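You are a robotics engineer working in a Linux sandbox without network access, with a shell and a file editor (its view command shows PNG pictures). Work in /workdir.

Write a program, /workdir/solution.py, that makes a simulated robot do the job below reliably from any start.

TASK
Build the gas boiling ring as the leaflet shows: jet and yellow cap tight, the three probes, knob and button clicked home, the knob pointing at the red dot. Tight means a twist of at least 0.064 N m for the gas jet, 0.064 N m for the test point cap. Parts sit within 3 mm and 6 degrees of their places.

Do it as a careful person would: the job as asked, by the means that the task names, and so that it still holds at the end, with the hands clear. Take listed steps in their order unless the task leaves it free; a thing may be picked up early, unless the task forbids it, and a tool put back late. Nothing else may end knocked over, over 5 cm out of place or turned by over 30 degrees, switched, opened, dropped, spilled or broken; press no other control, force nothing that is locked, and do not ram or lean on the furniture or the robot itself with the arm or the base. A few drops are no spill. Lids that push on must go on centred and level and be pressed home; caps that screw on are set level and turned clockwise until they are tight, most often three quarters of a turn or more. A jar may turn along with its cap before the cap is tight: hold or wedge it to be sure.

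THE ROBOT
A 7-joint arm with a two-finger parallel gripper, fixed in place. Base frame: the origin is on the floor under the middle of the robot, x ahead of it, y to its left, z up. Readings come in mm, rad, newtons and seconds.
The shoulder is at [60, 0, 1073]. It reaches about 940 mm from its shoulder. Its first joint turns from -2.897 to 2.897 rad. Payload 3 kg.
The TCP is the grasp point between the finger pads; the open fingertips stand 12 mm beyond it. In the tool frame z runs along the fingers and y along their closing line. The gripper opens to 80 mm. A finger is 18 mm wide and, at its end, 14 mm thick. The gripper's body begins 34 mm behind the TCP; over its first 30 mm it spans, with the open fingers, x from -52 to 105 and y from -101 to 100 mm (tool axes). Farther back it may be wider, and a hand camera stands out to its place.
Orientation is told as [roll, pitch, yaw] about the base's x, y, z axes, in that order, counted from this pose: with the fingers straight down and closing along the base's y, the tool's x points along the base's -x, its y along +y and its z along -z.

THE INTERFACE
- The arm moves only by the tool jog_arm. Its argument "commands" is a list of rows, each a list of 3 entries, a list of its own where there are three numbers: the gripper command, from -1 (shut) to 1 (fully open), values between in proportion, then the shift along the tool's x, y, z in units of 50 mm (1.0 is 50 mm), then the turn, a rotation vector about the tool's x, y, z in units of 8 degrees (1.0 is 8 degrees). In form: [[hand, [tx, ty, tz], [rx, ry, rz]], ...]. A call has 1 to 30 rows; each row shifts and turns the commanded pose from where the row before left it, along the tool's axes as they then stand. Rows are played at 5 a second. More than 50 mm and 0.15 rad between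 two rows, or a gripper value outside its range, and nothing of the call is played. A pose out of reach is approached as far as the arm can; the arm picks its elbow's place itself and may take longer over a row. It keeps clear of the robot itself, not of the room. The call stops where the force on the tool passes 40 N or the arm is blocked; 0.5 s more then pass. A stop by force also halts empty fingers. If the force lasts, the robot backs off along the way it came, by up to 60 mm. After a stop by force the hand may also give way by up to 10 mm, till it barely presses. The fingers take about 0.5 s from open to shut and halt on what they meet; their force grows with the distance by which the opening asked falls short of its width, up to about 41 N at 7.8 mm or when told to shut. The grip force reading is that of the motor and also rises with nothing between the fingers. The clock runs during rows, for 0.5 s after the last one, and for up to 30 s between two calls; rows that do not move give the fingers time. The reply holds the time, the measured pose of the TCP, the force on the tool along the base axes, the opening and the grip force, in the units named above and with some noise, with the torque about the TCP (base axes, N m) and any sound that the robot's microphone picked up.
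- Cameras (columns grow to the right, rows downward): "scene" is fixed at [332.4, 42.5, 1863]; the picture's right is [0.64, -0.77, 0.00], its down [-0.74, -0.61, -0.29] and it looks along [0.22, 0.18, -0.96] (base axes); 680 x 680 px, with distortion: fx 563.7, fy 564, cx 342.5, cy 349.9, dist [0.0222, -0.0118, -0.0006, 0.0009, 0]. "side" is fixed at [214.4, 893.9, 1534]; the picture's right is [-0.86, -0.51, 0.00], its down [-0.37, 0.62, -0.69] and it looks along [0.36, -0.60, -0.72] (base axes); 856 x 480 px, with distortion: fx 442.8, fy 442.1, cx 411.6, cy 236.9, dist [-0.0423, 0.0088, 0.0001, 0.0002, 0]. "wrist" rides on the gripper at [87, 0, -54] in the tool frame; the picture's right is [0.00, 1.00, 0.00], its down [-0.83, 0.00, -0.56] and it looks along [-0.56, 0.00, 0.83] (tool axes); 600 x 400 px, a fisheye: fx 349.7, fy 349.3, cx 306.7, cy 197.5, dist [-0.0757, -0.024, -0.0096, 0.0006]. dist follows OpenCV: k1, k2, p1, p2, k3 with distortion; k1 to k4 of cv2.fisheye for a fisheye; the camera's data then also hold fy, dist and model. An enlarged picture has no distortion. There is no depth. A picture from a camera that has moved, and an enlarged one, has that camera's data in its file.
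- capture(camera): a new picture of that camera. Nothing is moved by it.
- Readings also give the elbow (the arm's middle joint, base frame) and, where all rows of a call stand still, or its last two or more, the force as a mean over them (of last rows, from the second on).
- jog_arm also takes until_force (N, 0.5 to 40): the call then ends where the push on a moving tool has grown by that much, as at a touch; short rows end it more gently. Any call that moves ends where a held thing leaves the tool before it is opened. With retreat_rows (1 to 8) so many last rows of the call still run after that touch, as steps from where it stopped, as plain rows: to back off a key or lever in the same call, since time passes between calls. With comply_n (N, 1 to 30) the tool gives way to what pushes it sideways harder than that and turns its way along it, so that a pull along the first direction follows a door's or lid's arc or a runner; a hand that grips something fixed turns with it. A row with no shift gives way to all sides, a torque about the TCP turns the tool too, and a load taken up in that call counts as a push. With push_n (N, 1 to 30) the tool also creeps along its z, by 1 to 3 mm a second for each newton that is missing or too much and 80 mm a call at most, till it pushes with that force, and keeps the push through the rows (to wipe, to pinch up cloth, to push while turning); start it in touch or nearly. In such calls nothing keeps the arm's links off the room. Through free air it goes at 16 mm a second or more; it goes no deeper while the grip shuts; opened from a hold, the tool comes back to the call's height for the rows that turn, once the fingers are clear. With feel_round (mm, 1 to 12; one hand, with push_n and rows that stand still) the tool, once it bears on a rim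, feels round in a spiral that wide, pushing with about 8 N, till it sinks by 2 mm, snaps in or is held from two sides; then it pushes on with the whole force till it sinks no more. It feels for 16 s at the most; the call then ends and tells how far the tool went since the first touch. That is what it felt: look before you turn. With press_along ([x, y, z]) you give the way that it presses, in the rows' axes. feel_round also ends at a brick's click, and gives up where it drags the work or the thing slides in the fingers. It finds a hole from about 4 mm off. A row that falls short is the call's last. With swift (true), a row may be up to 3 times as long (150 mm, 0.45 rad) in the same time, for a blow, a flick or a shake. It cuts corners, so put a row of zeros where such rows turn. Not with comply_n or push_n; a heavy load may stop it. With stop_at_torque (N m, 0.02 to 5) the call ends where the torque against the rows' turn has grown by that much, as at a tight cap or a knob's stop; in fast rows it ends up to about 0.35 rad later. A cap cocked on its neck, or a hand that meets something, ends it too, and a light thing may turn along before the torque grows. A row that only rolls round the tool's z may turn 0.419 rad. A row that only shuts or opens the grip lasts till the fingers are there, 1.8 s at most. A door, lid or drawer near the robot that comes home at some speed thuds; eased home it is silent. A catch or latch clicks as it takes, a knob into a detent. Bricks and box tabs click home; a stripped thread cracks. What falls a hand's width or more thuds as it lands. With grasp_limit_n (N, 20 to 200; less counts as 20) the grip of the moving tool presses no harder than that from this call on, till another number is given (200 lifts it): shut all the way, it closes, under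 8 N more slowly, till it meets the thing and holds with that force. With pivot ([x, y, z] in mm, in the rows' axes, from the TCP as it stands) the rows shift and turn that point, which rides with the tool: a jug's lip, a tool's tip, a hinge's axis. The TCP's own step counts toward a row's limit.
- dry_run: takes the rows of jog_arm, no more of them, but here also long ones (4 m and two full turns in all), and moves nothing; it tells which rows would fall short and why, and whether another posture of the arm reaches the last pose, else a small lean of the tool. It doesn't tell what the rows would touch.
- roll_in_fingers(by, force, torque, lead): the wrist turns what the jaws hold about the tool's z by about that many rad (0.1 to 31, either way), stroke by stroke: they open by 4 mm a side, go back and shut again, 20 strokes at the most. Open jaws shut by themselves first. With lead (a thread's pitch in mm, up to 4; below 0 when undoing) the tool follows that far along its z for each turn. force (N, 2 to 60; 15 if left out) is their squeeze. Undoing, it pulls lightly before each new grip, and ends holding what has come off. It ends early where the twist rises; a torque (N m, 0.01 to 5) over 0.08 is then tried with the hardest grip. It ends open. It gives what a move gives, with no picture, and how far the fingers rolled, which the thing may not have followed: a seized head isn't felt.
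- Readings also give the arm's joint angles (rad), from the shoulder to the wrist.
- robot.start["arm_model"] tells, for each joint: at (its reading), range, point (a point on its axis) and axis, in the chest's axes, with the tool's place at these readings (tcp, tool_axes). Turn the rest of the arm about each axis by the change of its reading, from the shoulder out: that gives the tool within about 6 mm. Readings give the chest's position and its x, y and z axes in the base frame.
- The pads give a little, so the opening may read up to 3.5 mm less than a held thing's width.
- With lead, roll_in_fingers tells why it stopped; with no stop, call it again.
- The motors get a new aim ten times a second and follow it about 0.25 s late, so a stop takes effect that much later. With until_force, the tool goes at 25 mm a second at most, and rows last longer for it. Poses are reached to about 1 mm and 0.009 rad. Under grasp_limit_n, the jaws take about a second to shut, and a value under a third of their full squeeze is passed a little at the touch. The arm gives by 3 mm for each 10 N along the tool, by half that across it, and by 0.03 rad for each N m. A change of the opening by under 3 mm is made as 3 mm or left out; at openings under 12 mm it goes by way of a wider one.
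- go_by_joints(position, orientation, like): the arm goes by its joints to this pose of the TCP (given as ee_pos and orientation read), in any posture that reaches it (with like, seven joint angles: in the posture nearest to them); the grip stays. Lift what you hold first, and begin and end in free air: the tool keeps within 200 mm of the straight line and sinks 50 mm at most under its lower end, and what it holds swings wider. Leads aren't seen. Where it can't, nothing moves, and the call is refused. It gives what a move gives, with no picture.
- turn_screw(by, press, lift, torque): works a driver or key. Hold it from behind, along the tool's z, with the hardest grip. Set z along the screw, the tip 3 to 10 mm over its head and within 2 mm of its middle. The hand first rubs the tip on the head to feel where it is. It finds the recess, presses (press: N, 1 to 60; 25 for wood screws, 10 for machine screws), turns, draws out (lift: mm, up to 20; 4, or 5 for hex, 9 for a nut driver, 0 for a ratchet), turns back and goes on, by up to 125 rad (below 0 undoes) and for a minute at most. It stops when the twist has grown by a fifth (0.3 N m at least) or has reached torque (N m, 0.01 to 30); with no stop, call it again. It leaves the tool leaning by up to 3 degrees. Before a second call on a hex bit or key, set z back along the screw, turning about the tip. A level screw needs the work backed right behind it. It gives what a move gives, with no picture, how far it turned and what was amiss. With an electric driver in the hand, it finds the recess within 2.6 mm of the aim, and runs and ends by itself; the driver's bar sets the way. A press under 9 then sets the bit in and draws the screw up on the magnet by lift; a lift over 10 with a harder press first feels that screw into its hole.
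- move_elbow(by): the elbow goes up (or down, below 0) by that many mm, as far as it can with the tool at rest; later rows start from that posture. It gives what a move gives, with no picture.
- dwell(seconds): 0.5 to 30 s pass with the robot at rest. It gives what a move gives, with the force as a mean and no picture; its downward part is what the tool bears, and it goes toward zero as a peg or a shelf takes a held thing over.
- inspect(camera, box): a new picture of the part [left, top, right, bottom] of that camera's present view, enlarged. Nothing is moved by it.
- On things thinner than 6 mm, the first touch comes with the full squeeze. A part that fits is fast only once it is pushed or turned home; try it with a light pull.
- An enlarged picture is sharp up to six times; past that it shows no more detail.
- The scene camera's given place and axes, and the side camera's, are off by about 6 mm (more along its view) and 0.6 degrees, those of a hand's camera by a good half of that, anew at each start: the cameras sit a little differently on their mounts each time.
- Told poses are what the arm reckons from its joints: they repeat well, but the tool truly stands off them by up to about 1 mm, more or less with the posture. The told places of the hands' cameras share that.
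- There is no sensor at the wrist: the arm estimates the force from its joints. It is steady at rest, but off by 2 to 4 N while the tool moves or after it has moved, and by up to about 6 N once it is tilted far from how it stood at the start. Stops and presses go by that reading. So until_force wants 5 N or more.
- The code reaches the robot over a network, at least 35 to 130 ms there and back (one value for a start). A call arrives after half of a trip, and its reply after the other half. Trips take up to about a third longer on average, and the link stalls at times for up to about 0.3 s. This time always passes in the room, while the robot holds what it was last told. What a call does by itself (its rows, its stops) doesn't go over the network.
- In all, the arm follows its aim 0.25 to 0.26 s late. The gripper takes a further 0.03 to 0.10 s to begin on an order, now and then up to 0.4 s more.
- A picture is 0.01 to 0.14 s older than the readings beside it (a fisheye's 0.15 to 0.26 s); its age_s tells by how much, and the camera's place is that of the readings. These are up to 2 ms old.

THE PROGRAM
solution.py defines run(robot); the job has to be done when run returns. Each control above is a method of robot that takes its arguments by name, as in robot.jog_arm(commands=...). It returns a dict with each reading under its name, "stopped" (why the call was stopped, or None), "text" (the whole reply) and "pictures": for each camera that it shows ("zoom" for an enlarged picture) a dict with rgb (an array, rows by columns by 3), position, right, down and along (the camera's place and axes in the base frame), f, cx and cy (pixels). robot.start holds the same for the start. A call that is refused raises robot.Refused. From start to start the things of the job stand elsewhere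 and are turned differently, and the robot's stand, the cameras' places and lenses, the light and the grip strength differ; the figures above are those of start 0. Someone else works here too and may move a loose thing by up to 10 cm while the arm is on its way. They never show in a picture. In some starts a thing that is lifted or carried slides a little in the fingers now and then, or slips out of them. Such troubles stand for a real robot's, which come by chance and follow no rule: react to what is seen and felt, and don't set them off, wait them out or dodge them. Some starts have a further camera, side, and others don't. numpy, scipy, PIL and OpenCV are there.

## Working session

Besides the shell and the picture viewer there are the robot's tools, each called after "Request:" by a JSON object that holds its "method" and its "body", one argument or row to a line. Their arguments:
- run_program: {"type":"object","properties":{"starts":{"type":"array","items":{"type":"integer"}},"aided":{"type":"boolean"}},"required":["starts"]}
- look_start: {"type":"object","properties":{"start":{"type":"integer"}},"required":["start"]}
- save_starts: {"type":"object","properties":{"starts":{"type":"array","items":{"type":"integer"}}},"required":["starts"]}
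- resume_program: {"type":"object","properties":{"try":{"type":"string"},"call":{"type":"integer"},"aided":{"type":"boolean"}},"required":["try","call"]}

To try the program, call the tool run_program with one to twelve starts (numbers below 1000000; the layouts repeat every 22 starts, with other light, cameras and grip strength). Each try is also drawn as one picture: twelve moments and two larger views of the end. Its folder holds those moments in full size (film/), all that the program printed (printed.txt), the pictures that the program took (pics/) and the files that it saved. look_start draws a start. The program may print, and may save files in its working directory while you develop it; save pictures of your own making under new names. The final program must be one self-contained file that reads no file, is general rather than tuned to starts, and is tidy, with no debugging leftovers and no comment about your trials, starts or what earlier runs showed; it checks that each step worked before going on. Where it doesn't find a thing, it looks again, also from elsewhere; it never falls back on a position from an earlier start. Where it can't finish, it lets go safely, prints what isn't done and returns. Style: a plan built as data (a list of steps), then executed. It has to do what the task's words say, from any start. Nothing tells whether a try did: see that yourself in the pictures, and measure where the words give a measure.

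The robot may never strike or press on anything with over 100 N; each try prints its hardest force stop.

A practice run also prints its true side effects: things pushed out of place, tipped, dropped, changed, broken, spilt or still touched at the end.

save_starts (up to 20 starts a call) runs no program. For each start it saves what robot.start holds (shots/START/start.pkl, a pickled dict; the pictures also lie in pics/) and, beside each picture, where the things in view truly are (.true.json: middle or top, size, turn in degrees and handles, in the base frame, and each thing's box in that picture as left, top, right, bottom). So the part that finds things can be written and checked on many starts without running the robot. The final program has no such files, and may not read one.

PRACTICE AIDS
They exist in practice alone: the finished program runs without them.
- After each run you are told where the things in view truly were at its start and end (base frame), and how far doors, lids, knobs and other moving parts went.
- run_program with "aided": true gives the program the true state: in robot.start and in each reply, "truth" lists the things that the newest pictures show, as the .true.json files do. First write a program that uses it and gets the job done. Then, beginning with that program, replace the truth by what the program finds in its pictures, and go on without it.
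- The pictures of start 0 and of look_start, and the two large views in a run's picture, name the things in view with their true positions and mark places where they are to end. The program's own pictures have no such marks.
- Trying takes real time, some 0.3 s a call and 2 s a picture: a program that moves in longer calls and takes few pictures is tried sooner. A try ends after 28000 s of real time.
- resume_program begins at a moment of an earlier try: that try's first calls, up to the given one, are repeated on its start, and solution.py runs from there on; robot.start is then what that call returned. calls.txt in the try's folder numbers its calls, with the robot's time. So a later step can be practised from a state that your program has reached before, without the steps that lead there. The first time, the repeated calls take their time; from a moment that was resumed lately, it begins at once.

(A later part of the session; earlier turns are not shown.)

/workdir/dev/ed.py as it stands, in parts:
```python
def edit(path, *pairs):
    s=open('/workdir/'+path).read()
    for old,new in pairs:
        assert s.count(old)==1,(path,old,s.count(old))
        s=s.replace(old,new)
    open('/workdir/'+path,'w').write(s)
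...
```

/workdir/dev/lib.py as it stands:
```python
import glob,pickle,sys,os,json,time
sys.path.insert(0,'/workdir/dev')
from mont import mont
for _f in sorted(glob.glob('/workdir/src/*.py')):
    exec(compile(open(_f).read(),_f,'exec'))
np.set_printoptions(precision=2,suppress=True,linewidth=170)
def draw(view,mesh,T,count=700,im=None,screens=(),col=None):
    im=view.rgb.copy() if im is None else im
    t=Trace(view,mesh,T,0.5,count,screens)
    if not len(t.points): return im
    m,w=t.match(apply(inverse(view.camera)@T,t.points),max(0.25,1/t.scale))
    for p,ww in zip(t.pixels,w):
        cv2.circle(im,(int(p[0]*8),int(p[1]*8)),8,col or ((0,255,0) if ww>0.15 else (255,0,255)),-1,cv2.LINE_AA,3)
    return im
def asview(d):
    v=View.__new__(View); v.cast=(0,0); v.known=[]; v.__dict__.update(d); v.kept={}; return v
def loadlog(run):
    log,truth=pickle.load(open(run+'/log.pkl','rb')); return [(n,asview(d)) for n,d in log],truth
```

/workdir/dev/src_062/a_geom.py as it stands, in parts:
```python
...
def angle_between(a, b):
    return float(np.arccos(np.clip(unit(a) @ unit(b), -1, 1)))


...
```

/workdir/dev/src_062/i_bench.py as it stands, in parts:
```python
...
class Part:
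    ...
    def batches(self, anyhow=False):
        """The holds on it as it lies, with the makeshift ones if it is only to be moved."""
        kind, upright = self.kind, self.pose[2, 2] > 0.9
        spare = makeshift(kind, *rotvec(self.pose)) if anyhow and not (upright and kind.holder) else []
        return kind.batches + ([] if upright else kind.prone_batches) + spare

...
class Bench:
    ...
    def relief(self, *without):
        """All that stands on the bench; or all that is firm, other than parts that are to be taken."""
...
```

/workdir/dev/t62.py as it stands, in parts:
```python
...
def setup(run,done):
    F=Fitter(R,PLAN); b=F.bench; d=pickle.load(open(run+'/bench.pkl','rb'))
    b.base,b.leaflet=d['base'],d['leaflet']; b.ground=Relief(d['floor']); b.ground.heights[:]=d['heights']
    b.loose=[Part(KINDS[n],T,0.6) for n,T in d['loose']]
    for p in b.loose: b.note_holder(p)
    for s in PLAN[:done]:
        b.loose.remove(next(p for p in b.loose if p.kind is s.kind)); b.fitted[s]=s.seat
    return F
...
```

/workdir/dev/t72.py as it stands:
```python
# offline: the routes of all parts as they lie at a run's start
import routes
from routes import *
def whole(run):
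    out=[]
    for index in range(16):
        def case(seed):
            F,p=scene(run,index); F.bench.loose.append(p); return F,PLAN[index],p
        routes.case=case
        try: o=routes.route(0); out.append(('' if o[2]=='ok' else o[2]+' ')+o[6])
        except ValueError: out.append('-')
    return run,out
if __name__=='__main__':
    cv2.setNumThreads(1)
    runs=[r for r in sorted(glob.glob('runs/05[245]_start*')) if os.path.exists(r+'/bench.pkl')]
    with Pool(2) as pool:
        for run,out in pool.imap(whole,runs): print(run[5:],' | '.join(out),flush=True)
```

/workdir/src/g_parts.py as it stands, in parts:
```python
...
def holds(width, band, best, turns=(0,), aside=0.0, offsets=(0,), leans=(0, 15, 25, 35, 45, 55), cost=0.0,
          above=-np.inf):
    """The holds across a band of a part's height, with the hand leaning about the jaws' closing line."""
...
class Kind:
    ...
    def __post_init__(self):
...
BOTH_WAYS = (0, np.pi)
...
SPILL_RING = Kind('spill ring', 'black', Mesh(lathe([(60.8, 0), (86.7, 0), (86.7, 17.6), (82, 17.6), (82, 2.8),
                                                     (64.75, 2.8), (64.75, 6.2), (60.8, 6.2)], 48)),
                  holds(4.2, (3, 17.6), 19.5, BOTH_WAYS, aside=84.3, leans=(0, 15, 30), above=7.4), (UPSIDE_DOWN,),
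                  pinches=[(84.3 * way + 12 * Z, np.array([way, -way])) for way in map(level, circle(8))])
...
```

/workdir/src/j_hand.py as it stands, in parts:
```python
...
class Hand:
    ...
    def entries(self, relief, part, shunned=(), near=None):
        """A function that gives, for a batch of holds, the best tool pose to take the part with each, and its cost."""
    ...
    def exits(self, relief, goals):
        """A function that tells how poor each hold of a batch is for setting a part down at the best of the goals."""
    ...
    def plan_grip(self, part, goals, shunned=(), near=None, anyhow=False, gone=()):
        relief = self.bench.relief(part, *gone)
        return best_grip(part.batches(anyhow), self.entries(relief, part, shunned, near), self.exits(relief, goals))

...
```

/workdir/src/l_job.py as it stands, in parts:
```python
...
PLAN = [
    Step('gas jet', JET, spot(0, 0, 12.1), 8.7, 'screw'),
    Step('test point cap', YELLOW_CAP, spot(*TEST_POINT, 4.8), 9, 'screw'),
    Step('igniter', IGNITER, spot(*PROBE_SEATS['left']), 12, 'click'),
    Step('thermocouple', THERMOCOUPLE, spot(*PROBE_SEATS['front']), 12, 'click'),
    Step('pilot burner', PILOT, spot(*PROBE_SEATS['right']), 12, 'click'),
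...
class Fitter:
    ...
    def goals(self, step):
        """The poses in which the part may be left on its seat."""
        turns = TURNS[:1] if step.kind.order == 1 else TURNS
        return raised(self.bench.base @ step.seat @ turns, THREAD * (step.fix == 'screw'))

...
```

Request:
{"method": "resume_program", "body": {
  "try": "063_start116",
  "call": 237
}}

```text
start 116: the program ran to its end; ended at 1027 s after 131 calls; force stops 0; side effects: none; picture: runs/064_start116/film.png
truly, at the start (base frame, mm): gas boiling ring middle [578.0, 348.0, 788.0], turned -86.0 degrees; spill ring middle [604.0, 604.0, 757.0], turned -82.0 degrees; burner body middle [376.0, 649.0, 762.0], turned 80.0 degrees; flame ring middle [453.0, 643.0, 757.0], turned -94.0 degrees; burner cap middle [409.0, 535.0, 756.0], turned 110.0 degrees; pan rest middle [649.0, 116.0, 787.0], turned -9.0 degrees; pan rest middle [640.0, 56.0, 787.0], turned -9.0 degrees; pan rest middle [631.0, -3.0, 787.0], turned -9.0 degrees; pan rest middle [621.0, -62.0, 787.0], turned -9.0 degrees; knob bezel middle [442.0, 119.0, 752.0], turned 66.0 degrees; gas jet middle [520.0, -147.0, 747.0], turned -115.0 degrees; igniter middle [543.0, 72.0, 774.0], turned -99.0 degrees; thermocouple middle [534.0, 18.0, 776.0], turned -99.0 degrees; pilot burner middle [551.0, 126.0, 773.0], turned -99.0 degrees; gas knob middle [379.0, 43.0, 760.0], turned -120.0 degrees; spark button middle [476.0, 2.0, 756.0], turned -99.0 degrees
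truly, at the end (base frame, mm): gas boiling ring middle [578.0, 347.0, 788.0], turned -86.0 degrees; spill ring middle [593.0, 348.0, 819.0], turned -7.0 degrees; burner body middle [593.0, 348.0, 832.0], turned -24.0 degrees; flame ring middle [453.0, 643.0, 757.0], turned -94.0 degrees; burner cap middle [409.0, 535.0, 756.0], turned 110.0 degrees; pan rest middle [651.0, 116.0, 787.0], turned -9.0 degrees; pan rest middle [641.0, 57.0, 787.0], turned -9.0 degrees; pan rest middle [631.0, -3.0, 787.0], turned -9.0 degrees; pan rest middle [622.0, -62.0, 787.0], turned -9.0 degrees; knob bezel middle [443.0, 120.0, 752.0], turned 66.0 degrees; gas jet middle [593.0, 348.0, 832.0], turned 18.0 degrees; igniter middle [590.0, 392.0, 837.0], turned 177.0 degrees; thermocouple middle [549.0, 345.0, 838.0], turned -144.0 degrees; pilot burner middle [596.0, 305.0, 835.0], turned 27.0 degrees; gas knob middle [380.0, 44.0, 760.0], turned -120.0 degrees; spark button middle [476.0, 2.0, 756.0], turned -99.0 degrees
spill ring: the arm was stopped: stopped in row 5: the held thing left the tool; the commanded pose is now the measured one
left ['flame ring', 'burner cap', 'pan rest 1', 'pan rest 2', 'pan rest 3', 'pan rest 4', 'knob bezel', 'gas knob', 'spark button']
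```

```bash
cd /workdir; cut -c1-190 runs/064_start116/trace.txt | grep -v MEMORY | head -110
```

```text
[3] find_base [637.  114.2 808.2] 0.08
[5] find_base [595.1 349.7 806.6] 0.41
[7] find_base [595.4 349.9 805.2] 0.41
[14] calibrate [594.3 347.9 810.2] [ 0.3  0.2 -2.1] [-0.4 -4.1  7.6] 0.36
[25] find_parts 39s wanted 11 found 10
[25]       burner cap 0.60 at [409.8 535.2 755. ] tilt 1
[25]       flame ring 0.56 at [454.4 642.9 757.6] tilt 2
[25]       knob bezel 0.55 at [445.4 120.3 752.6] tilt 3
[25]       pan rest 0.51 at [625.4 -62.  787.6] tilt 4
[25]       spark button 0.49 at [478.3   2.5 755.7] tilt 5
[25]       pan rest 0.49 at [652.8 115.5 787.6] tilt 0
[25]       burner body 0.48 at [377.8 650.  761.7] tilt 2
[25]       pan rest 0.48 at [631.9  -3.6 787.9] tilt 1
[25]       pan rest 0.41 at [641.9  55.  787.9] tilt 2
[25]       gas knob 0.36 at [382.1  45.8 758.7] tilt 18
[27]     move_elbow {} [381.4, -20.2, 864.0] F [0.6, -0.6, -0.4] w 79.7 []
[28]   refine gas knob True 0.36 at [380.7  44.3 759.3] tilt 21
[39] find_parts 41s wanted 1 found 1
[39]       spill ring 0.42 at [543.2 209.9 801.2] tilt 140
[41]   refine spill ring True 0.49 at [542.  206.6 807.2] tilt 38
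[41]   plan cost 1.6 at [ 21.8 -81.4  22.5] hold lean 0 tool x [-0.3  0.7  0.6] z [-0.   0.6 -0.8]
[45]   refine spill ring True 0.38 at [541.4 207.1 807.4] tilt 37
[45]   plan cost 1.6 at [ 21.8 -81.4  22.5] hold lean 0 tool x [-0.3  0.8  0.6] z [-0.   0.6 -0.8]
[50]   lower 0.3 [0.1 0.3] F [1.3, -2.6, -0.2]
[51]   grasp 2.4/4.2 gap 16 skew 0.0 [ -1.1 -84.5  22.2]
[52]     jog_arm {} [622.0, 222.7, 867.4] F [1.8, -1.8, -0.9] w 0.0 ['stopped in row 5: the held thing left the tool']
[52] HITCH the arm was stopped: stopped in row 5: the held thing left the tool; the commanded pose is now the measured one
[54]   RECOVERED False
[54]   REVIEWED ['spill ring', 'burner body', 'flame ring']
[56]   refine spill ring False 0.00 at [541.9 206.5 748.3] tilt 0
[58] find_parts 47s wanted 1 found 1
[58]       spill ring 0.12 at [548.1 210.3 802.1] tilt 147
[60]   refine spill ring True 0.42 at [547.5 216.3 795.9] tilt 148
[62]   refine spill ring True 0.44 at [548.8 206.  807.7] tilt 38
[62]   plan cost 1.6 at [ 21.8 -81.4  22.5] hold lean 0 tool x [-0.3  0.7  0.6] z [-0.1  0.6 -0.8]
[65]   refine spill ring True 0.41 at [548.4 206.1 808. ] tilt 38
[65]   plan cost 1.9 at [-21.8  81.4  22.5] hold lean 0 tool x [-0.3  0.7  0.6] z [-0.1  0.6 -0.8]
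[68]   refine spill ring True 0.39 at [549.4 205.2 808.2] tilt 38
[68]   plan cost 1.6 at [ 21.8 -81.4  22.5] hold lean 0 tool x [-0.3  0.7  0.6] z [-0.1  0.6 -0.8]
[71]   refine spill ring True 0.40 at [548.3 206.1 808.2] tilt 38
[71]   plan cost 1.9 at [-21.8  81.4  22.5] hold lean 0 tool x [-0.3  0.7  0.6] z [-0.1  0.6 -0.8]
[74]   refine spill ring True 0.39 at [549.1 205.1 808.1] tilt 38
[79]   lower -0.6 [-0.4 -0.5] F [0.2, -1.6, 0.3]
[80]   grasp 2.6/4.2 gap 16 skew 0.0 [-5.6 83.6 22. ]
[84]   gauge [-2.7 -0.4  2. ] [0.6 0.3 0. ] 0.44 0.47 n46 at [594.1 351.3 891.9] tilt 1
[84]      base 0.32 [-0.4  0.1 -0.2]
[89]   lower 0.2 [-0.5  0.3] F [0.0, -0.9, -1.4]
[90]   gauge [-0.  -0.2  0.2] [0.1 0.1 0. ] 0.40 0.40 n46 at [593.5 348.6 831.9] tilt 0
[90]      base 0.33 [-0.   0.1 -0.2]
[94]   lower 1.9 [-0.2  0.2] F [-3.9, -0.1, 2.2]
[94]   offered [-0.4 -0.1 -0.2]
[97]      base 0.32 [ 0.1  0.1 -0.3]
[97]   seat spill ring [-0.2 -0.4 -0.4] [-0.1  0.4 -3.8] 0.45
[97] STEP spill ring True clock 973 real 1167
[99]   refine burner body True 0.63 at [377.  649.2 761.7] tilt 1
[99]   plan cost 0.6 at [-0.  0. 42.] hold lean 0 tool x [ 0.8 -0.6 -0. ] z [-0.  0. -1.]
[103]   refine burner body True 0.49 at [376.7 648.9 761.3] tilt 1
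[103]   plan cost 0.7 at [-0.  0. 42.] hold lean 0 tool x [ 0.8 -0.6 -0. ] z [-0.  0. -1.]
[108]   lower 0.7 [-0.2 -0.1] F [0.8, -0.4, 0.5]
[109]   grasp 56.4/58 gap 16 skew 0.0 [ 0.2 -0.3 41.6]
[113]   gauge [-0.8  0.2  0. ] [-0.1  0.1  0. ] 0.47 0.47 n10 at [594.4 349.3 887.8] tilt 0
[113]      base 0.49 [-0.2  0.4 -0.2]
[118]   lower 0.5 [0.5 0. ] F [0.8, -1.0, -1.2]
[119]   gauge [-0.1 -0.   0. ] [ 0.1  0.1 -0. ] 0.48 0.53 n10 at [594.3 348.8 849.5] tilt 0
[119]      base 0.47 [-0.2 -0.3 -0. ]
[123]   lower 1.6 [-0.   0.1] F [0.6, 0.4, 2.6]
[123]   offered [-0.  -0.1 -0.4]
[126]      base 0.49 [ 0.1 -0.2 -0.1]
[126]   seat burner body [ 0.1 -0.   0. ] [ 0.2  0.2 -0.4] 0.53
[126] STEP burner body True clock 1022 real 1239
[128]   RECOVERED False
```

```bash
cd /workdir && grep -H "spill ring" runs/04[5-9]*/printed.txt runs/05*/printed.txt runs/06[23]*/printed.txt | grep -v "Not done" | cut -c1-150 | sort | uniq -c; for f in runs/05[2-5]*/trace.txt runs/06[23]*/trace.txt; do awk '/STEP pilot burner/{f=1} /STEP spill ring/{f=0} f' $f | grep -E "grasp|gauge" | head -3 | sed -E 's/^\[[0-9]+\] +//; s/ n[0-9]+ at.*//; s/gap.*skew 0.0//' | tr '\n' '|'; echo; done
```

```text
      1 runs/045_start49/printed.txt:spill ring: the arm was stopped: stopped in row 4: the held thing left the tool; the commanded pose is now the measured o
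      1 runs/045_start49/printed.txt:spill ring: the spill ring is not seen in the fingers
      1 runs/046_start53/printed.txt:spill ring: the arm was stopped: stopped in row 4: the held thing left the tool; the commanded pose is now the measured o
      2 runs/046_start53/printed.txt:spill ring: the spill ring does not sit right
      1 runs/046_start53/printed.txt:spill ring: the spill ring is not seen in the fingers
      1 runs/046_start53/printed.txt:spill ring: the spill ring is not to be seen
      1 runs/048_start69/printed.txt:spill ring: the arm was stopped: stopped in row 11: the force on the tool passed its limit at 56 N (the readings are from
      1 runs/048_start69/printed.txt:spill ring: the arm was stopped: stopped in row 13: the held thing left the tool; the commanded pose is now the measured 
      1 runs/048_start69/printed.txt:spill ring: the arm was stopped: stopped in row 4: the held thing left the tool; the commanded pose is now the measured o
      1 runs/048_start69/printed.txt:spill ring: the arm was stopped: stopped in row 9: the held thing left the tool; the commanded pose is now the measured o
      1 runs/048_start69/printed.txt:spill ring: the fingers shut on 0.0 mm, not on the spill ring
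      1 runs/051_start75/printed.txt:spill ring: the arm was stopped: stopped in row 5: the held thing left the tool; the commanded pose is now the measured o
      1 runs/051_start80/printed.txt:spill ring: the spill ring is no longer where it was seen
      1 runs/052_start88/printed.txt:spill ring: the arm was stopped: stopped in row 4: the held thing left the tool; the commanded pose is now the measured o
      1 runs/063_start116/printed.txt:spill ring: the arm was stopped: stopped in row 7: the held thing left the tool; the commanded pose is now the measured 
      4 runs/063_start116/printed.txt:spill ring: the fingers shut on 0.0 mm, not on the spill ring
     10 runs/063_start116/printed.txt:spill ring: the spill ring is no longer where it was seen
      1 runs/063_start116/printed.txt:spill ring: the spill ring stays 3.2 mm over its seat
grasp 2.4/4.2  [ 0.7 84.3 22.1]|gauge [ 0.2 -0.7  2.6] [ 1.8  0.4 -0. ] 0.25 0.41|gauge [-0.  -0.1 -0.1] [ 0.1 -0.  -0. ] 0.37 0.37|
grasp 2.5/4.2  [ 0.1 84.3 22.9]|gauge [ 0.  -0.4  3.3] [ 0.1  0.1 -0. ] 0.23 0.26|gauge [-0.2 -1.   1.1] [ 2.2 -0.2 -0. ] 0.26 0.42|
grasp 2.5/4.2  [-0.  84.  20.6]|gauge [-5.2 -0.7  3.2] [ 1.1  0.5 -0. ] 0.15 0.31|gauge [-0.4 -0.6  1.1] [ 1.3 -0.3 -0. ] 0.34 0.41|
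grasp 2.3/4.2  [ -0.6 -84.2  22.6]|gauge [-5.4  1.1  3.3] [-1.1  1.1  0. ] 0.24 0.29|gauge [ 3.7 -0.2 -0.3] [-0.9 -0.6  0. ] 0.26 0.37|
grasp 2.5/4.2  [  0.6 -84.5  22.6]|gauge [-0.5  1.   2.6] [-1.6  0.2 -0. ] 0.28 0.45|gauge [-0.1  0.2  0.2] [-0.3 -0.1  0. ] 0.40 0.40|
grasp 2.6/4.2  [  0.1 -84.7  21.3]|gauge [8.7 1.4 1. ] [-1.1  0.2  0. ] 0.12 0.50|gauge [-0.1  0.1  0.2] [-0.1 -0.   0. ] 0.44 0.44|
grasp 3.8/4.2  [-0.8 84.1 22.6]|grasp 3.5/4.2  [ 4.3 84.2 22.6]|gauge [-3.1 -0.3  2. ] [ 0.9  0.2 -0.2] 0.43 0.46|
grasp 2.4/4.2  [ -0.1 -84.4  22.1]|gauge [7.8 1.  2.9] [-1.6 -0.2  0. ] 0.13 0.47|gauge [-0.   0.3  0.1] [-0.4 -0.1  0. ] 0.43 0.43|
grasp 4.1/4.2  [ 0.1 84.6 21.8]|gauge [-2.9 -0.4  1.9] [ 1.5  0.2 -0. ] 0.26 0.41|gauge [ 0.1 -0.1 -0. ] [ 0.1  0.  -0. ] 0.34 0.34|
grasp 2.2/4.2  [ 0.7 84.3 23. ]|gauge [ 0.9 -0.7  3.1] [ 0.4 -0.7 -0. ] 0.15 0.24|gauge [ 0.4 -1.   1.7] [2.6 1.  0. ] 0.22 0.41|

grasp 2.5/4.2  [ -1.  -84.4  22.3]|gauge [-6.9  0.7  2.8] [-1.9  0.1 -0. ] 0.17 0.54|gauge [0.  0.2 0.4] [-0.4  0.  -0. ] 0.48 0.48|
grasp 2.4/4.2  [ 0.2 84.4 21.5]|gauge [-3.9 -0.9  1.5] [ 1.3  0.3 -0. ] 0.15 0.45|gauge [-0.1 -0.   0. ] [-0. -0. -0.] 0.40 0.40|
grasp 4.1/4.2  [  0.8 -85.   22.4]|gauge [2.7 0.8 2.1] [-1.5 -0.   0. ] 0.15 0.40|gauge [-0.   0.1  0.1] [-0. -0.  0.] 0.37 0.37|
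grasp 2.9/4.2  [-0.2 84.  22.4]|gauge [ 8.6 -0.8  2.8] [ 1.9 -0.2 -0. ] 0.14 0.47|gauge [-0.  -0.1  0.2] [ 0.2 -0.  -0. ] 0.44 0.44|
grasp 2.0/4.2  [-0.1 84.8 22.9]|gauge [ 5.5 -0.7  3.8] [0.1 1.3 0. ] 0.13 0.25|gauge [-0.9 -1.   1.6] [ 1.9 -0.5 -0. ] 0.24 0.34|
grasp 3.7/4.2  [  0.1 -83.7  23. ]|gauge [-4.8 -0.1  3.5] [-1.8 -0.3  0. ] 0.20 0.52|gauge [0.1 0.1 0.3] [-0.4  0.1 -0. ] 0.49 0.49|
grasp 3.6/4.2  [ 0.4 83.7 22.2]|gauge [ 4.1 -0.1  2.1] [ 1.5 -0.1  0. ] 0.13 0.45|gauge [-0.1 -0.   0.2] [ 0.1 -0.1 -0. ] 0.41 0.41|
grasp 2.5/4.2  [-0.5 84.1 22.9]|gauge [ 1.9 -1.   3.1] [1.9 0.1 0. ] 0.15 0.50|gauge [-0.   0.   0.1] [0. 0. 0.] 0.42 0.43|
grasp 3.1/4.2  [ 0.8 84.4 22.9]|gauge [-6.4 -1.3  2.7] [ 1.8  1.5 -0. ] 0.14 0.37|gauge [-0.1 -0.2  0.5] [ 0.8 -0.3 -0. ] 0.46 0.47|
grasp 2.4/4.2  [ 0.6 84.  22.3]|gauge [-3.3 -0.7  3.1] [ 1.9  0.  -0. ] 0.22 0.42|gauge [-0.1 -0.1  0.1] [0. 0. 0.] 0.36 0.36|
grasp 3.6/4.2  [-0.  84.7 22.6]|gauge [ 6.  -0.7  0.7] [ 1.1  0.1 -0. ] 0.14 0.40|gauge [ 0.  -0.2  0.1] [0.2 0.1 0. ] 0.37 0.38|
grasp 2.3/4.2  [-0.2 83.8 22.7]|gauge [ 2.9 -0.4  2.3] [1.6 0.2 0. ] 0.16 0.49|gauge [-0.  -0.1 -0. ] [ 0.1 -0.1 -0. ] 0.42 0.42|

grasp 2.7/4.2  [ 0.5 83.9 21.3]|gauge [-6.1 -0.2  0.2] [ 0.6  0.2 -0. ] 0.21 0.50|gauge [-0.1 -0.1  0.2] [ 0.2 -0.  -0. ] 0.42 0.42|
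grasp 2.4/4.2  [ 0.7 83.3 22.4]|gauge [-5.6 -0.3  3.5] [2.  0.1 0. ] 0.14 0.49|gauge [ 0.1 -0.1 -0.1] [0.1 0.  0. ] 0.43 0.43|
grasp 2.6/4.2  [ -0.4 -84.7  22.4]|gauge [-4.7  1.2  3.5] [-2.   0.3 -0. ] 0.16 0.53|gauge [0.1 0.3 0.2] [-0.2  0.1 -0. ] 0.45 0.46|
grasp 4.1/4.2  [-0.2 84.4 22.4]|gauge [-3.5 -0.7  2.3] [ 1.7  0.4 -0. ] 0.17 0.48|gauge [-0.  -0.1  0. ] [ 0.1 -0.  -0. ] 0.38 0.38|
grasp 4.3/4.2  [  0.5 -84.5  21.2]|gauge [ 0.1 -0.3  1.9] [-1.3 -0.1 -0. ] 0.32 0.52|gauge [0.  0.  0.1] [-0.1 -0.   0. ] 0.44 0.44|
grasp 4.2/4.2  [ 0.2 84.1 21.8]|gauge [-0.3 -0.4  2.9] [ 1.7 -0.1  0. ] 0.25 0.48|gauge [-0.  -0.   0.1] [ 0.1 -0.  -0. ] 0.40 0.41|

grasp 3.8/4.2  [ 0.  84.5 22.3]|gauge [ 5.  -0.2  3.1] [ 0.3  0.7 -0. ] 0.15 0.28|gauge [-0.9 -0.8  1.6] [ 2.2 -0.9 -0. ] 0.26 0.45|
grasp 2.6/4.2  [-0.3 84.6 22.4]|gauge [-0.3 -1.7  2.4] [ 1.9  0.2 -0. ] 0.28 0.50|gauge [-0.  -0.2  0.1] [ 0.2 -0.  -0. ] 0.43 0.44|
grasp 2.6/4.2  [ 0.5 84.  22. ]|gauge [ 6.7 -0.8  1.8] [ 1.7  0.3 -0. ] 0.12 0.47|gauge [ 0.  -0.2  0.2] [0.2 0.1 0. ] 0.39 0.40|
grasp 2.5/4.2  [  0.1 -84.2  22.8]|gauge [-6.1 -0.3  4.5] [0.1 0.5 0. ] 0.12 0.23|gauge [-0.4  0.   2.3] [-1.6  0.3  0. ] 0.22 0.24|
grasp 3.8/4.2  [-0.3 84.4 21.9]|gauge [-2.7 -0.3  2.1] [ 1.5  0.6 -0. ] 0.22 0.42|gauge [0.1 0.  0.2] [0.1 0.1 0. ] 0.40 0.40|
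grasp 2.2/4.2  [-0.1 83.9 22.6]|gauge [ 7.1 -0.5  3. ] [0.3 1.  0. ] 0.13 0.23|gauge [-0.5 -0.2  2.7] [ 1.6  0.4 -0. ] 0.22 0.27|
grasp 2.4/4.2  [ -0.7 -84.3  22.9]|gauge [-1.8  0.8  2.1] [-1.6  0.2 -0. ] 0.26 0.47|gauge [ 0.   0.3 -0.1] [-0.2  0.  -0. ] 0.42 0.42|
grasp 4.3/4.2  [-0.3 84.7 22.6]|gauge [ 0.9 -0.2  0.3] [0.9 0.3 0. ] 0.45 0.46|gauge [ 0.  -0.   0.3] [ 0.1  0.  -0. ] 0.39 0.40|
grasp 4.0/4.2  [-0.3 83.7 22.4]|gauge [3.3 0.3 0.9] [ 1.2  0.1 -0. ] 0.55 0.55|gauge [-0.  -0.1  0.1] [0. 0. 0.] 0.50 0.50|
grasp 4.0/4.2  [  0.4 -84.5  22.1]|gauge [-2.2  0.2  1.5] [-0.9  0.1 -0. ] 0.54 0.54|gauge [0.  0.1 0.3] [-0.2  0.  -0. ] 0.46 0.46|
grasp 4.2/4.2  [ 0.8 83.8 22.9]|gauge [-0.2  0.1  1.9] [ 1.6  0.2 -0. ] 0.23 0.39|gauge [ 0.1 -0.1  0.2] [0.2 0.1 0. ] 0.37 0.37|
grasp 2.5/4.2  [-0.1 83.9 23.1]|gauge [-5.8 -0.5  2.5] [1.1 0.6 0. ] 0.16 0.31|gauge [ 0.1 -0.5  0.2] [ 0.7 -0.2 -0. ] 0.28 0.29|
```

```bash
cd /workdir && grep -H -E "left the tool|has slid" runs/04[5-9]*/printed.txt runs/05[0-5]*/printed.txt runs/06[23]*/printed.txt | sed -E 's/printed.txt://; s/: the arm was stopped: stopped in row/ row/; s/: the held.*//; s/runs\///' ; ls -d runs/04[5-9]* runs/05[0-5]* runs/06[23]* | wc -l
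```

```text
045_start49/spill ring row 4
045_start49/pan rest 4 row 4
046_start52/thermocouple row 5
046_start52/thermocouple row 3
046_start53/spill ring row 4
046_start53/pan rest 4 row 10
046_start57/pan rest 4 row 4
047_start58/pan rest 3 row 5
047_start61/pan rest 1 row 3
047_start64/burner body row 7
048_start69/spill ring row 13
048_start69/spill ring row 9
048_start69/spill ring row 4
048_start72/pan rest 2 row 5
051_start75/spill ring row 5
051_start76/pan rest 1 row 4
052_start88/spill ring row 4
054_start97/gas jet row 30
054_start98/burner body row 4
054_start98/pan rest 2 row 4
054_start99/thermocouple row 5
055_start100/pan rest 1 row 5
062_start114/pan rest 1 row 6
063_start116/spill ring row 7
79
```

```bash
cd /workdir && cat > dev/t84.py <<'EOF'
from t62 import *
for top in (17.6,16,15,14.6):
  SPILL_RING.holds=holds(4.2,(3,top),19.5,BOTH_WAYS,aside=84.3,leans=(0,15,30),above=7.4); SPILL_RING.__post_init__()
  out=[]
  for run in ['runs/063_start110','runs/063_start116','runs/063_start117','runs/063_start118','runs/063_start119','runs/063_start121']:
    F=setup(run,5); b,h=F.bench,F.hand; s=PLAN[5]
    p=next(p for p in b.loose if p.kind is SPILL_RING); g=h.plan_grip(p,F.goals(s))
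    out.append(f'{g.hold.at[2,3]:.1f}/{np.degrees(angle_between(-g.hold.at[:3,2],Z)):.0f} {g.cost:.2f}')
  print(top,out)
rel=b.relief(p); ex=h.exits(rel,F.goals(s)); en=h.entries(rel,p)
for bt in SPILL_RING.batches[:1]:
    for hd,a,c in zip(bt,en(bt)[1],ex(bt)): print(f'{hd.at[2,3]:.1f}',np.degrees(angle_between(-hd.at[:3,2],Z)).round(),f'{hd.cost:.2f} entry {a-hd.cost:.2f} exit {c:.2f}')
EOF
PYTHONPATH=dev:$PYTHONPATH python dev/t84.py
```

```text
17.6 ['22.5/0 2.01', '22.5/0 1.45', '22.5/0 1.27', '22.5/0 1.36', '22.5/0 1.29', '22.5/0 1.72']
16 ['21.0/0 2.29', '19.5/0 1.80', '22.5/0 1.63', '22.5/0 1.72', '22.5/0 1.65', '22.5/0 2.08']
15 ['21.0/0 2.50', '19.5/0 1.94', '21.0/0 1.85', '19.5/0 1.93', '21.0/0 1.88', '19.5/0 2.29']
14.6 ['19.5/0 2.57', '19.5/0 1.97', '19.5/0 1.94', '19.5/0 1.96', '19.5/0 1.98', '19.5/0 2.32']
19.5 0.0 0.96 entry 0.36 exit 1.00
19.5 0.0 0.96 entry 0.47 exit 0.99
21.0 0.0 1.45 entry 0.36 exit 0.80
21.0 0.0 1.45 entry 0.46 exit 0.53
21.0 15.0 1.85 entry 0.11 exit 0.74
21.0 15.0 1.85 entry 0.11 exit 0.52
21.0 15.0 1.85 entry 0.11 exit 0.58
21.0 15.0 1.85 entry 0.48 exit 0.79
22.5 0.0 2.17 entry 0.35 exit 0.22
22.5 0.0 2.17 entry 0.45 exit 0.04
22.5 15.0 2.42 entry 0.11 exit 0.28
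22.5 15.0 2.42 entry 0.11 exit 0.15
```

```bash
cd /workdir && python - <<'EOF'
import sys; sys.path.insert(0,'dev')
from ed import edit
edit('src/g_parts.py', ("holds(4.2, (3, 17.6), 19.5, BOTH_WAYS", "holds(4.2, (3, 15), 19.5, BOTH_WAYS"))
EOF
python dev/build.py && awk 'length>120{print FILENAME": "FNR": "length}' solution.py; python -m pyflakes solution.py 2>/dev/null | head; head -40 solution.py; grep -n "open(\|pickle\|LOG\|print(" solution.py; PYTHONPATH=dev:$PYTHONPATH timeout 500 python dev/t72.py 2>&1 | tail -8
```

```text
2458 lines
"""Builds the gas boiling ring as its leaflet shows."""
import contextlib
import functools
import itertools
from dataclasses import dataclass

import cv2
import numpy as np
from scipy import ndimage
from scipy.spatial.transform import Rotation

# ---------------------------------------------------------------- poses (4 x 4, mm)

X, Y, Z = np.eye(3)


def unit(v):
    v = np.asarray(v, float)
    return v / (np.linalg.norm(v, axis=-1, keepdims=True) + 1e-12)


def pose(place=(0, 0, 0), turn=(0, 0, 0)):
    """A pose from a place and a rotation vector or matrix."""
    T = np.eye(4)
    turn = np.asarray(turn, float)
    T[:3, :3] = turn if turn.ndim == 2 else cv2.Rodrigues(turn)[0]
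    T[:3, 3] = place
    return T


def spin(axis, angle):
    return pose(turn=np.asarray(axis, float) * angle)


def inverse(T):
    return pose(-T[:3, :3].T @ T[:3, 3], T[:3, :3].T)


def apply(T, points):
    """The points as placed by a pose, or by each of a stack of poses."""
1381:def in_the_open(view, kind, T, ground):
1393:    return (0.3 + in_the_open(view, kind, T, ground)) * (1 - spill) ** 2
1426:                found.append(Part(kind, T, scores[0] * in_the_open(view, kind, T, ground)))
2091:                    print(f'looking round: {trouble}')
2386:                    print(f'{step.name}: it has left its place')
2430:                print(f'{step.name}: {trouble}')
2446:                print(f'withdrawing: {trouble}')
2457:    print(f'Not done: {left}' if left else 'The boiling ring is built.')
055_start100 M33 halt0 h1 | h1 | h1 | h1 | h0 | h2 | h2 | h1 | h2 | h1 | h1 | h1 | h4 | h2 | h0 | h1
055_start101 h10 | h1 | h1 | h1 | h0 | h2 | h1 | h1 | h2 | h0 | h0 | h0 | h2 | h3 | h1 | h1
055_start102 h15 halt90 h5 | h1 | h1 | h1 | h0 | h2 | h1 | h1 | h2 | h0 | h0 | h0 | h1 | h3 | h1 | h1
055_start103 M23 halt90 h5 | h1 | h1 | h1 | h0 | h2 | h2 | h1 | h5 | h0 | h0 | h0 | h1 | h4 | h3 | h1
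055_start104 M26 halt0 h1 | h1 | h1 | h1 | h0 | h2 | h1 | h1 | h2 | h0 | h0 | h0 | h2 | h2 | h1 | h1
055_start105 h15 halt0 h1 | h1 | h1 | h1 | h0 | h2 | h3 | h1 | h2 | h0 | h0 | h0 | h2 | h2 | h1 | h1
055_start106 M20 halt90 h5 | h1 | h1 | h1 | h0 | h2 | h3 | h1 | h3 | h0 | h0 | h0 | h2 | h5 | h1 | h1
055_start107 pan reh0 stand M20 halt90 h5 | h10 halt90 h5 | h1 | h1 | h0 | h2 | h4 | h1 | h2 | h0 | h1 | h0 | h0 | h3 | h1 | h1
```

```bash
cd /workdir && cp -r src dev/src_065 && cp solution.py dev/solution_065.py
```

```text
(no output)
```

Request:
{"method": "run_program", "body": {
  "starts": [122,123,124,125,126,127,128]
}}

```text
start 122: the program ran to its end; ended at 1230 s after 550 calls; force stops 0; side effects: none; picture: runs/065_start122/film.png
truly, at the start (base frame, mm): gas boiling ring middle [370.0, 589.0, 788.0], turned -41.0 degrees; spill ring middle [179.0, 835.0, 757.0], turned -46.0 degrees; burner body middle [-5.0, 832.0, 770.0], turned -157.0 degrees; flame ring middle [69.0, 729.0, 757.0], turned -46.0 degrees; burner cap middle [130.0, 666.0, 756.0], turned -46.0 degrees; pan rest middle [590.0, 513.0, 787.0], turned 49.0 degrees; pan rest middle [635.0, 474.0, 787.0], turned 49.0 degrees; pan rest middle [681.0, 435.0, 787.0], turned 49.0 degrees; pan rest middle [726.0, 396.0, 787.0], turned 49.0 degrees; knob bezel middle [544.0, 217.0, 751.0], turned -47.0 degrees; gas jet middle [769.0, 276.0, 747.0], turned -96.0 degrees; igniter middle [571.0, 399.0, 774.0], turned -41.0 degrees; thermocouple middle [613.0, 364.0, 776.0], turned -41.0 degrees; pilot burner middle [530.0, 435.0, 773.0], turned -41.0 degrees; gas knob middle [459.0, 322.0, 762.0], turned -128.0 degrees; spark button middle [596.0, 306.0,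 756.0], turned -41.0 degrees
truly, at the end (base frame, mm): gas boiling ring middle [370.0, 588.0, 788.0], turned -41.0 degrees; spill ring middle [379.0, 598.0, 819.0], turned 67.0 degrees; burner body middle [379.0, 599.0, 832.0], turned -160.0 degrees; flame ring middle [379.0, 598.0, 856.0], turned -94.0 degrees; burner cap middle [380.0, 598.0, 868.0], turned -2.0 degrees; pan rest middle [457.0, 605.0, 849.0], turned 4.0 degrees; pan rest middle [374.0, 677.0, 849.0], turned 94.0 degrees; pan rest middle [302.0, 594.0, 849.0], turned -176.0 degrees; pan rest middle [385.0, 522.0, 849.0], turned -86.0 degrees; knob bezel middle [290.0, 495.0, 814.0], turned 133.0 degrees; gas jet middle [380.0, 600.0, 832.0], turned 64.0 degrees; igniter middle [346.0, 628.0, 837.0], turned -149.0 degrees; thermocouple middle [351.0, 566.0, 838.0], turned -15.0 degrees; pilot burner middle [413.0, 571.0, 835.0], turned 64.0 degrees; gas knob middle [290.0, 496.0, 833.0], turned -39.0 degrees; spark button middle [350.0, 444.0, 822.0], turned -57.0 degrees
gas jet: the fingers shut on 0.0 mm, not on the gas jet
The boiling ring is built.

start 123: the program ran to its end; ended at 1192 s after 551 calls; force stops 0; side effects: none; picture: runs/065_start123/film.png
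truly, at the start (base frame, mm): gas boiling ring middle [625.0, 201.0, 788.0], turned -93.0 degrees; spill ring middle [643.0, 501.0, 757.0], turned -92.0 degrees; burner body middle [456.0, 706.0, 762.0], turned 137.0 degrees; flame ring middle [486.0, 522.0, 757.0], turned -58.0 degrees; burner cap middle [460.0, 400.0, 756.0], turned 86.0 degrees; pan rest middle [714.0, -18.0, 787.0], turned -1.0 degrees; pan rest middle [712.0, -78.0, 787.0], turned -1.0 degrees; pan rest middle [711.0, -138.0, 787.0], turned -1.0 degrees; pan rest middle [709.0, -198.0, 787.0], turned -1.0 degrees; knob bezel middle [683.0, -266.0, 744.0], turned -157.0 degrees; gas jet middle [553.0, -262.0, 747.0], turned 50.0 degrees; igniter middle [614.0, -75.0, 774.0], turned -91.0 degrees; thermocouple middle [612.0, -130.0, 776.0], turned -91.0 degrees; pilot burner middle [615.0, -20.0, 773.0], turned -91.0 degrees; gas knob middle [516.0, -118.0, 762.0], turned 1.0 degrees; spark button middle [581.0, -167.0, 756.0], turned -62.0 degrees
truly, at the end (base frame, mm): gas boiling ring middle [625.0, 200.0, 788.0], turned -93.0 degrees; spill ring middle [642.0, 199.0, 819.0], turned 21.0 degrees; burner body middle [641.0, 199.0, 832.0], turned 126.0 degrees; flame ring middle [641.0, 199.0, 856.0], turned -137.0 degrees; burner cap middle [642.0, 200.0, 868.0], turned 173.0 degrees; pan rest middle [692.0, 141.0, 849.0], turned -48.0 degrees; pan rest middle [698.0, 251.0, 849.0], turned 42.0 degrees; pan rest middle [589.0, 257.0, 849.0], turned 132.0 degrees; pan rest middle [583.0, 147.0, 849.0], turned -138.0 degrees; knob bezel middle [503.0, 207.0, 814.0], turned 127.0 degrees; gas jet middle [640.0, 199.0, 832.0], turned -49.0 degrees; igniter middle [643.0, 243.0, 837.0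], turned -16.0 degrees; thermocouple middle [596.0, 202.0, 838.0], turned 174.0 degrees; pilot burner middle [638.0, 155.0, 835.0], turned 3.0 degrees; gas knob middle [503.0, 207.0, 833.0], turned -94.0 degrees; spark button middle [499.0, 127.0, 822.0], turned 57.0 degrees
gas jet: the arm was stopped: stopped in row 4: the held thing left the tool; the commanded pose is now the measured one
The boiling ring is built.

start 124: the program ran to its end; ended at 1505 s after 389 calls; force stops 0; side effects: none; picture: runs/065_start124/film.png
truly, at the start (base frame, mm): gas boiling ring middle [610.0, 244.0, 788.0], turned -86.0 degrees; spill ring middle [664.0, 553.0, 757.0], turned -123.0 degrees; burner body middle [452.0, 662.0, 770.0], turned 93.0 degrees; flame ring middle [433.0, 566.0, 756.0], turned 153.0 degrees; burner cap middle [459.0, 456.0, 756.0], turned 82.0 degrees; pan rest middle [688.0, 40.0, 787.0], turned -4.0 degrees; pan rest middle [684.0, -20.0, 787.0], turned -4.0 degrees; pan rest middle [680.0, -80.0, 787.0], turned -4.0 degrees; pan rest middle [676.0, -140.0, 787.0], turned -4.0 degrees; knob bezel middle [423.0, -20.0, 749.0], turned 82.0 degrees; gas jet middle [634.0, -248.0, 747.0], turned 27.0 degrees; igniter middle [586.0, -14.0, 774.0], turned -94.0 degrees; thermocouple middle [582.0, -69.0, 776.0], turned -94.0 degrees; pilot burner middle [589.0, 41.0, 773.0], turned -94.0 degrees; gas knob middle [502.0, -10.0, 762.0], turned -103.0 degrees; spark button middle [526.0, -91.0, 756.0], turned -94.0 degrees
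truly, at the end (base frame, mm): gas boiling ring middle [610.0, 244.0, 788.0], turned -86.0 degrees; spill ring middle [664.0, 553.0, 757.0], turned -123.0 degrees; burner body middle [452.0, 662.0, 770.0], turned 93.0 degrees; flame ring middle [433.0, 566.0, 756.0], turned 153.0 degrees; burner cap middle [459.0, 456.0, 756.0], turned 82.0 degrees; pan rest middle [688.0, 40.0, 787.0], turned -4.0 degrees; pan rest middle [684.0, -20.0, 787.0], turned -4.0 degrees; pan rest middle [680.0, -80.0, 787.0], turned -4.0 degrees; pan rest middle [676.0, -140.0, 787.0], turned -4.0 degrees; knob bezel middle [423.0, -20.0, 749.0], turned 82.0 degrees; gas jet middle [596.0, 277.0, 817.0], turned -60.0 degrees; igniter middle [586.0, -14.0, 774.0], turned -94.0 degrees; thermocouple middle [582.0, -69.0, 776.0], turned -94.0 degrees; pilot burner middle [589.0, 41.0, 773.0], turned -94.0 degrees; gas knob middle [502.0, -10.0, 762.0], turned -103.0 degrees; spark button middle [526.0, -91.0, 756.0], turned -94.0 degrees
gas jet: the arm was stopped: stopped in row 23: the held thing left the tool; the commanded pose is now the measured one
gas jet: the hand has no room to take the gas jet
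gas jet: the hand has no room to take the gas jet
gas jet: the hand has no room to take the gas jet
gas jet: the hand has no room to take the gas jet
gas jet: the hand has no room to take the gas jet
gas jet: the hand has no room to take the gas jet
gas jet: the hand has no room to take the gas jet
gas jet: the gas jet is no longer where it was seen
gas jet: the gas jet is no longer where it was seen
gas jet: the gas jet is no longer where it was seen
gas jet: the fingers shut on 7.4 mm, not on the gas jet
gas jet: the gas jet is no longer where it was seen
gas jet: the gas jet is not to be seen
gas jet: the gas jet is not to be seen
gas jet: the gas jet is no longer where it was seen
Not done: gas jet, test point cap, igniter, thermocouple, pilot burner, spill ring, burner body, flame ring, burner cap, pan rest 1, pan rest 2, pan rest 3, pan rest 4, knob bezel, gas knob, spark button

start 125: the program ran to its end; ended at 1234 s after 570 calls; force stops 0; side effects: none; picture: runs/065_start125/film.png
truly, at the start (base frame, mm): gas boiling ring middle [555.0, 290.0, 788.0], turned -90.0 degrees; spill ring middle [575.0, 621.0, 757.0], turned 177.0 degrees; burner body middle [384.0, 733.0, 766.0], turned 168.0 degrees; flame ring middle [394.0, 580.0, 757.0], turned -123.0 degrees; burner cap middle [417.0, 476.0, 756.0], turned 103.0 degrees; pan rest middle [654.0, 87.0, 787.0], turned -1.0 degrees; pan rest middle [653.0, 27.0, 787.0], turned -1.0 degrees; pan rest middle [652.0, -33.0, 787.0], turned -1.0 degrees; pan rest middle [651.0, -93.0, 787.0], turned -1.0 degrees; knob bezel middle [396.0, 66.0, 750.0], turned 51.0 degrees; gas jet middle [600.0, -173.0, 747.0], turned 159.0 degrees; igniter middle [555.0, 29.0, 774.0], turned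 -91.0 degrees; thermocouple middle [554.0, -26.0, 776.0], turned -91.0 degrees; pilot burner middle [556.0, 84.0, 773.0], turned -91.0 degrees; gas knob middle [396.0, -14.0, 760.0], turned 68.0 degrees; spark button middle [498.0, -50.0, 756.0], turned -91.0 degrees
truly, at the end (base frame, mm): gas boiling ring middle [555.0, 290.0, 788.0], turned -90.0 degrees; spill ring middle [570.0, 289.0, 819.0], turned -152.0 degrees; burner body middle [570.0, 289.0, 832.0], turned 142.0 degrees; flame ring middle [570.0, 289.0, 856.0], turned -60.0 degrees; burner cap middle [570.0, 288.0, 868.0], turned -99.0 degrees; pan rest middle [625.0, 235.0, 849.0], turned -45.0 degrees; pan rest middle [625.0, 345.0, 849.0], turned 45.0 degrees; pan rest middle [515.0, 344.0, 849.0], turned 135.0 degrees; pan rest middle [515.0, 235.0, 849.0], turned -135.0 degrees; knob bezel middle [433.0, 289.0, 814.0], turned -168.0 degrees; gas jet middle [570.0, 290.0, 832.0], turned -169.0 degrees; igniter middle [570.0, 334.0, 837.0], turned -176.0 degrees; thermocouple middle [526.0, 290.0, 838.0], turned -175.0 degrees; pilot burner middle [570.0, 246.0, 835.0], turned 22.0 degrees; gas knob middle [433.0, 290.0, 833.0], turned -89.0 degrees; spark button middle [433.0, 210.0, 822.0], turned -122.0 degrees
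flame ring: the arm was stopped: stopped in row 5: the held thing left the tool; the commanded pose is now the measured one
flame ring: the arm was stopped: stopped in row 5: the held thing left the tool; the commanded pose is now the measured one
The boiling ring is built.

start 126: the program ran to its end; ended at 1263 s after 578 calls; force stops 0; side effects: none; picture: runs/065_start126/film.png
truly, at the start (base frame, mm): gas boiling ring middle [347.0, 549.0, 788.0], turned -40.0 degrees; spill ring middle [121.0, 755.0, 757.0], turned 50.0 degrees; burner body middle [-103.0, 736.0, 770.0], turned -60.0 degrees; flame ring middle [7.0, 666.0, 757.0], turned -37.0 degrees; burner cap middle [50.0, 540.0, 749.0], turned -157.0 degrees; pan rest middle [547.0, 438.0, 787.0], turned 47.0 degrees; pan rest middle [590.0, 397.0, 787.0], turned 47.0 degrees; pan rest middle [634.0, 356.0, 787.0], turned 47.0 degrees; pan rest middle [677.0, 315.0, 787.0], turned 47.0 degrees; knob bezel middle [398.0, 316.0, 752.0], turned -10.0 degrees; gas jet middle [640.0, 160.0, 747.0], turned -150.0 degrees; igniter middle [523.0, 326.0, 774.0], turned -43.0 degrees; thermocouple middle [563.0, 288.0, 776.0], turned -43.0 degrees; pilot burner middle [483.0, 363.0, 773.0], turned -43.0 degrees; gas knob middle [484.0, 252.0, 762.0], turned -18.0 degrees; spark button middle [543.0, 231.0, 756.0], turned -43.0 degrees
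truly, at the end (base frame, mm): gas boiling ring middle [347.0, 548.0, 788.0], turned -40.0 degrees; spill ring middle [358.0, 559.0, 819.0], turned -175.0 degrees; burner body middle [357.0, 559.0, 832.0], turned -175.0 degrees; flame ring middle [358.0, 559.0, 856.0], turned -52.0 degrees; burner cap middle [358.0, 558.0, 868.0], turned -125.0 degrees; pan rest middle [434.0, 566.0, 849.0], turned 5.0 degrees; pan rest middle [350.0, 637.0, 849.0], turned 95.0 degrees; pan rest middle [279.0, 553.0, 849.0], turned -175.0 degrees; pan rest middle [363.0, 482.0, 849.0], turned -85.0 degrees; knob bezel middle [268.0, 454.0, 814.0], turned -54.0 degrees; gas jet middle [356.0, 559.0, 832.0], turned -159.0 degrees; igniter middle [323.0, 588.0, 837.0], turned -20.0 degrees; thermocouple middle [328.0, 526.0, 838.0], turned -7.0 degrees; pilot burner middle [390.0, 531.0, 835.0], turned 55.0 degrees; gas knob middle [268.0, 455.0, 833.0], turned -39.0 degrees; spark button middle [329.0, 403.0, 822.0], turned 92.0 degrees
The boiling ring is built.

start 127: the program ran to its end; ended at 1160 s after 543 calls; force stops 1, the hardest at 40 N; side effects: none; picture: runs/065_start127/film.png
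truly, at the start (base frame, mm): gas boiling ring middle [577.0, 197.0, 788.0], turned -84.0 degrees; spill ring middle [613.0, 473.0, 757.0], turned -121.0 degrees; burner body middle [533.0, 653.0, 766.0], turned 61.0 degrees; flame ring middle [430.0, 551.0, 757.0], turned -119.0 degrees; burner cap middle [413.0, 435.0, 756.0], turned -173.0 degrees; pan rest middle [638.0, -25.0, 787.0], turned 0.0 degrees; pan rest middle [638.0, -85.0, 787.0], turned 0.0 degrees; pan rest middle [638.0, -145.0, 787.0], turned 0.0 degrees; pan rest middle [638.0, -205.0, 787.0], turned 0.0 degrees; knob bezel middle [369.0, -233.0, 749.0], turned 115.0 degrees; gas jet middle [505.0, -285.0, 747.0], turned -136.0 degrees; igniter middle [540.0, -85.0, 774.0], turned -90.0 degrees; thermocouple middle [540.0, -140.0, 776.0], turned -90.0 degrees; pilot burner middle [540.0, -30.0, 773.0], turned -90.0 degrees; gas knob middle [450.0, -34.0, 762.0], turned -175.0 degrees; spark button middle [485.0, -165.0, 756.0], turned -90.0 degrees
truly, at the end (base frame, mm): gas boiling ring middle [577.0, 197.0, 788.0], turned -83.0 degrees; spill ring middle [593.0, 198.0, 819.0], turned -57.0 degrees; burner body middle [593.0, 198.0, 832.0], turned 137.0 degrees; flame ring middle [593.0, 197.0, 856.0], turned 102.0 degrees; burner cap middle [593.0, 198.0, 868.0], turned 169.0 degrees; pan rest middle [653.0, 150.0, 849.0], turned -38.0 degrees; pan rest middle [641.0, 259.0, 849.0], turned 52.0 degrees; pan rest middle [532.0, 247.0, 849.0], turned 142.0 degrees; pan rest middle [544.0, 138.0, 849.0], turned -128.0 degrees; knob bezel middle [457.0, 183.0, 814.0], turned -44.0 degrees; gas jet middle [592.0, 198.0, 832.0], turned 159.0 degrees; igniter middle [587.0, 242.0, 837.0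], turned 178.0 degrees; thermocouple middle [549.0, 193.0, 838.0], turned -27.0 degrees; pilot burner middle [597.0, 155.0, 835.0], turned 15.0 degrees; gas knob middle [456.0, 183.0, 833.0], turned -83.0 degrees; spark button middle [465.0, 103.0, 822.0], turned -11.0 degrees
The boiling ring is built.

start 128: the program ran to its end; ended at 1168 s after 543 calls; force stops 0; side effects: none; picture: runs/065_start128/film.png
truly, at the start (base frame, mm): gas boiling ring middle [598.0, -258.0, 788.0], turned -135.0 degrees; spill ring middle [843.0, -72.0, 757.0], turned -135.0 degrees; burner body middle [909.0, 110.0, 762.0], turned -57.0 degrees; flame ring middle [694.0, 92.0, 754.0], turned 41.0 degrees; burner cap middle [597.0, -26.0, 753.0], turned -141.0 degrees; pan rest middle [505.0, -469.0, 787.0], turned -45.0 degrees; pan rest middle [462.0, -512.0, 787.0], turned -45.0 degrees; pan rest middle [420.0, -554.0, 787.0], turned -45.0 degrees; pan rest middle [377.0, -596.0, 787.0], turned -45.0 degrees; knob bezel middle [375.0, -273.0, 750.0], turned -27.0 degrees; gas jet middle [337.0, -605.0, 755.0], turned 136.0 degrees; igniter middle [392.0, -442.0, 774.0], turned -135.0 degrees; thermocouple middle [354.0, -481.0, 776.0], turned -135.0 degrees; pilot burner middle [431.0, -403.0, 773.0], turned -135.0 degrees; gas knob middle [332.0, -406.0, 762.0], turned 82.0 degrees; spark button middle [297.0, -460.0, 756.0], turned -135.0 degrees
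truly, at the end (base frame, mm): gas boiling ring middle [597.0, -258.0, 788.0], turned -135.0 degrees; spill ring middle [608.0, -269.0, 819.0], turned -41.0 degrees; burner body middle [607.0, -269.0, 832.0], turned -57.0 degrees; flame ring middle [607.0, -268.0, 856.0], turned -80.0 degrees; burner cap middle [608.0, -269.0, 868.0], turned -153.0 degrees; pan rest middle [607.0, -346.0, 849.0], turned -90.0 degrees; pan rest middle [685.0, -268.0, 849.0], turned 0.0 degrees; pan rest middle [607.0, -191.0, 849.0], turned 90.0 degrees; pan rest middle [530.0, -268.0, 849.0], turned -180.0 degrees; knob bezel middle [510.0, -171.0, 814.0], turned -132.0 degrees; gas jet middle [607.0, -269.0, 832.0], turned 135.0 degrees; igniter middle [638.0, -237.0, 837.0], turned 126.0 degrees; thermocouple middle [576.0, -237.0, 838.0], turned -85.0 degrees; pilot burner middle [576.0, -300.0, 835.0], turned -39.0 degrees; gas knob middle [510.0, -172.0, 833.0], turned -135.0 degrees; spark button middle [454.0, -228.0, 822.0], turned -73.0 degrees
The boiling ring is built.
```

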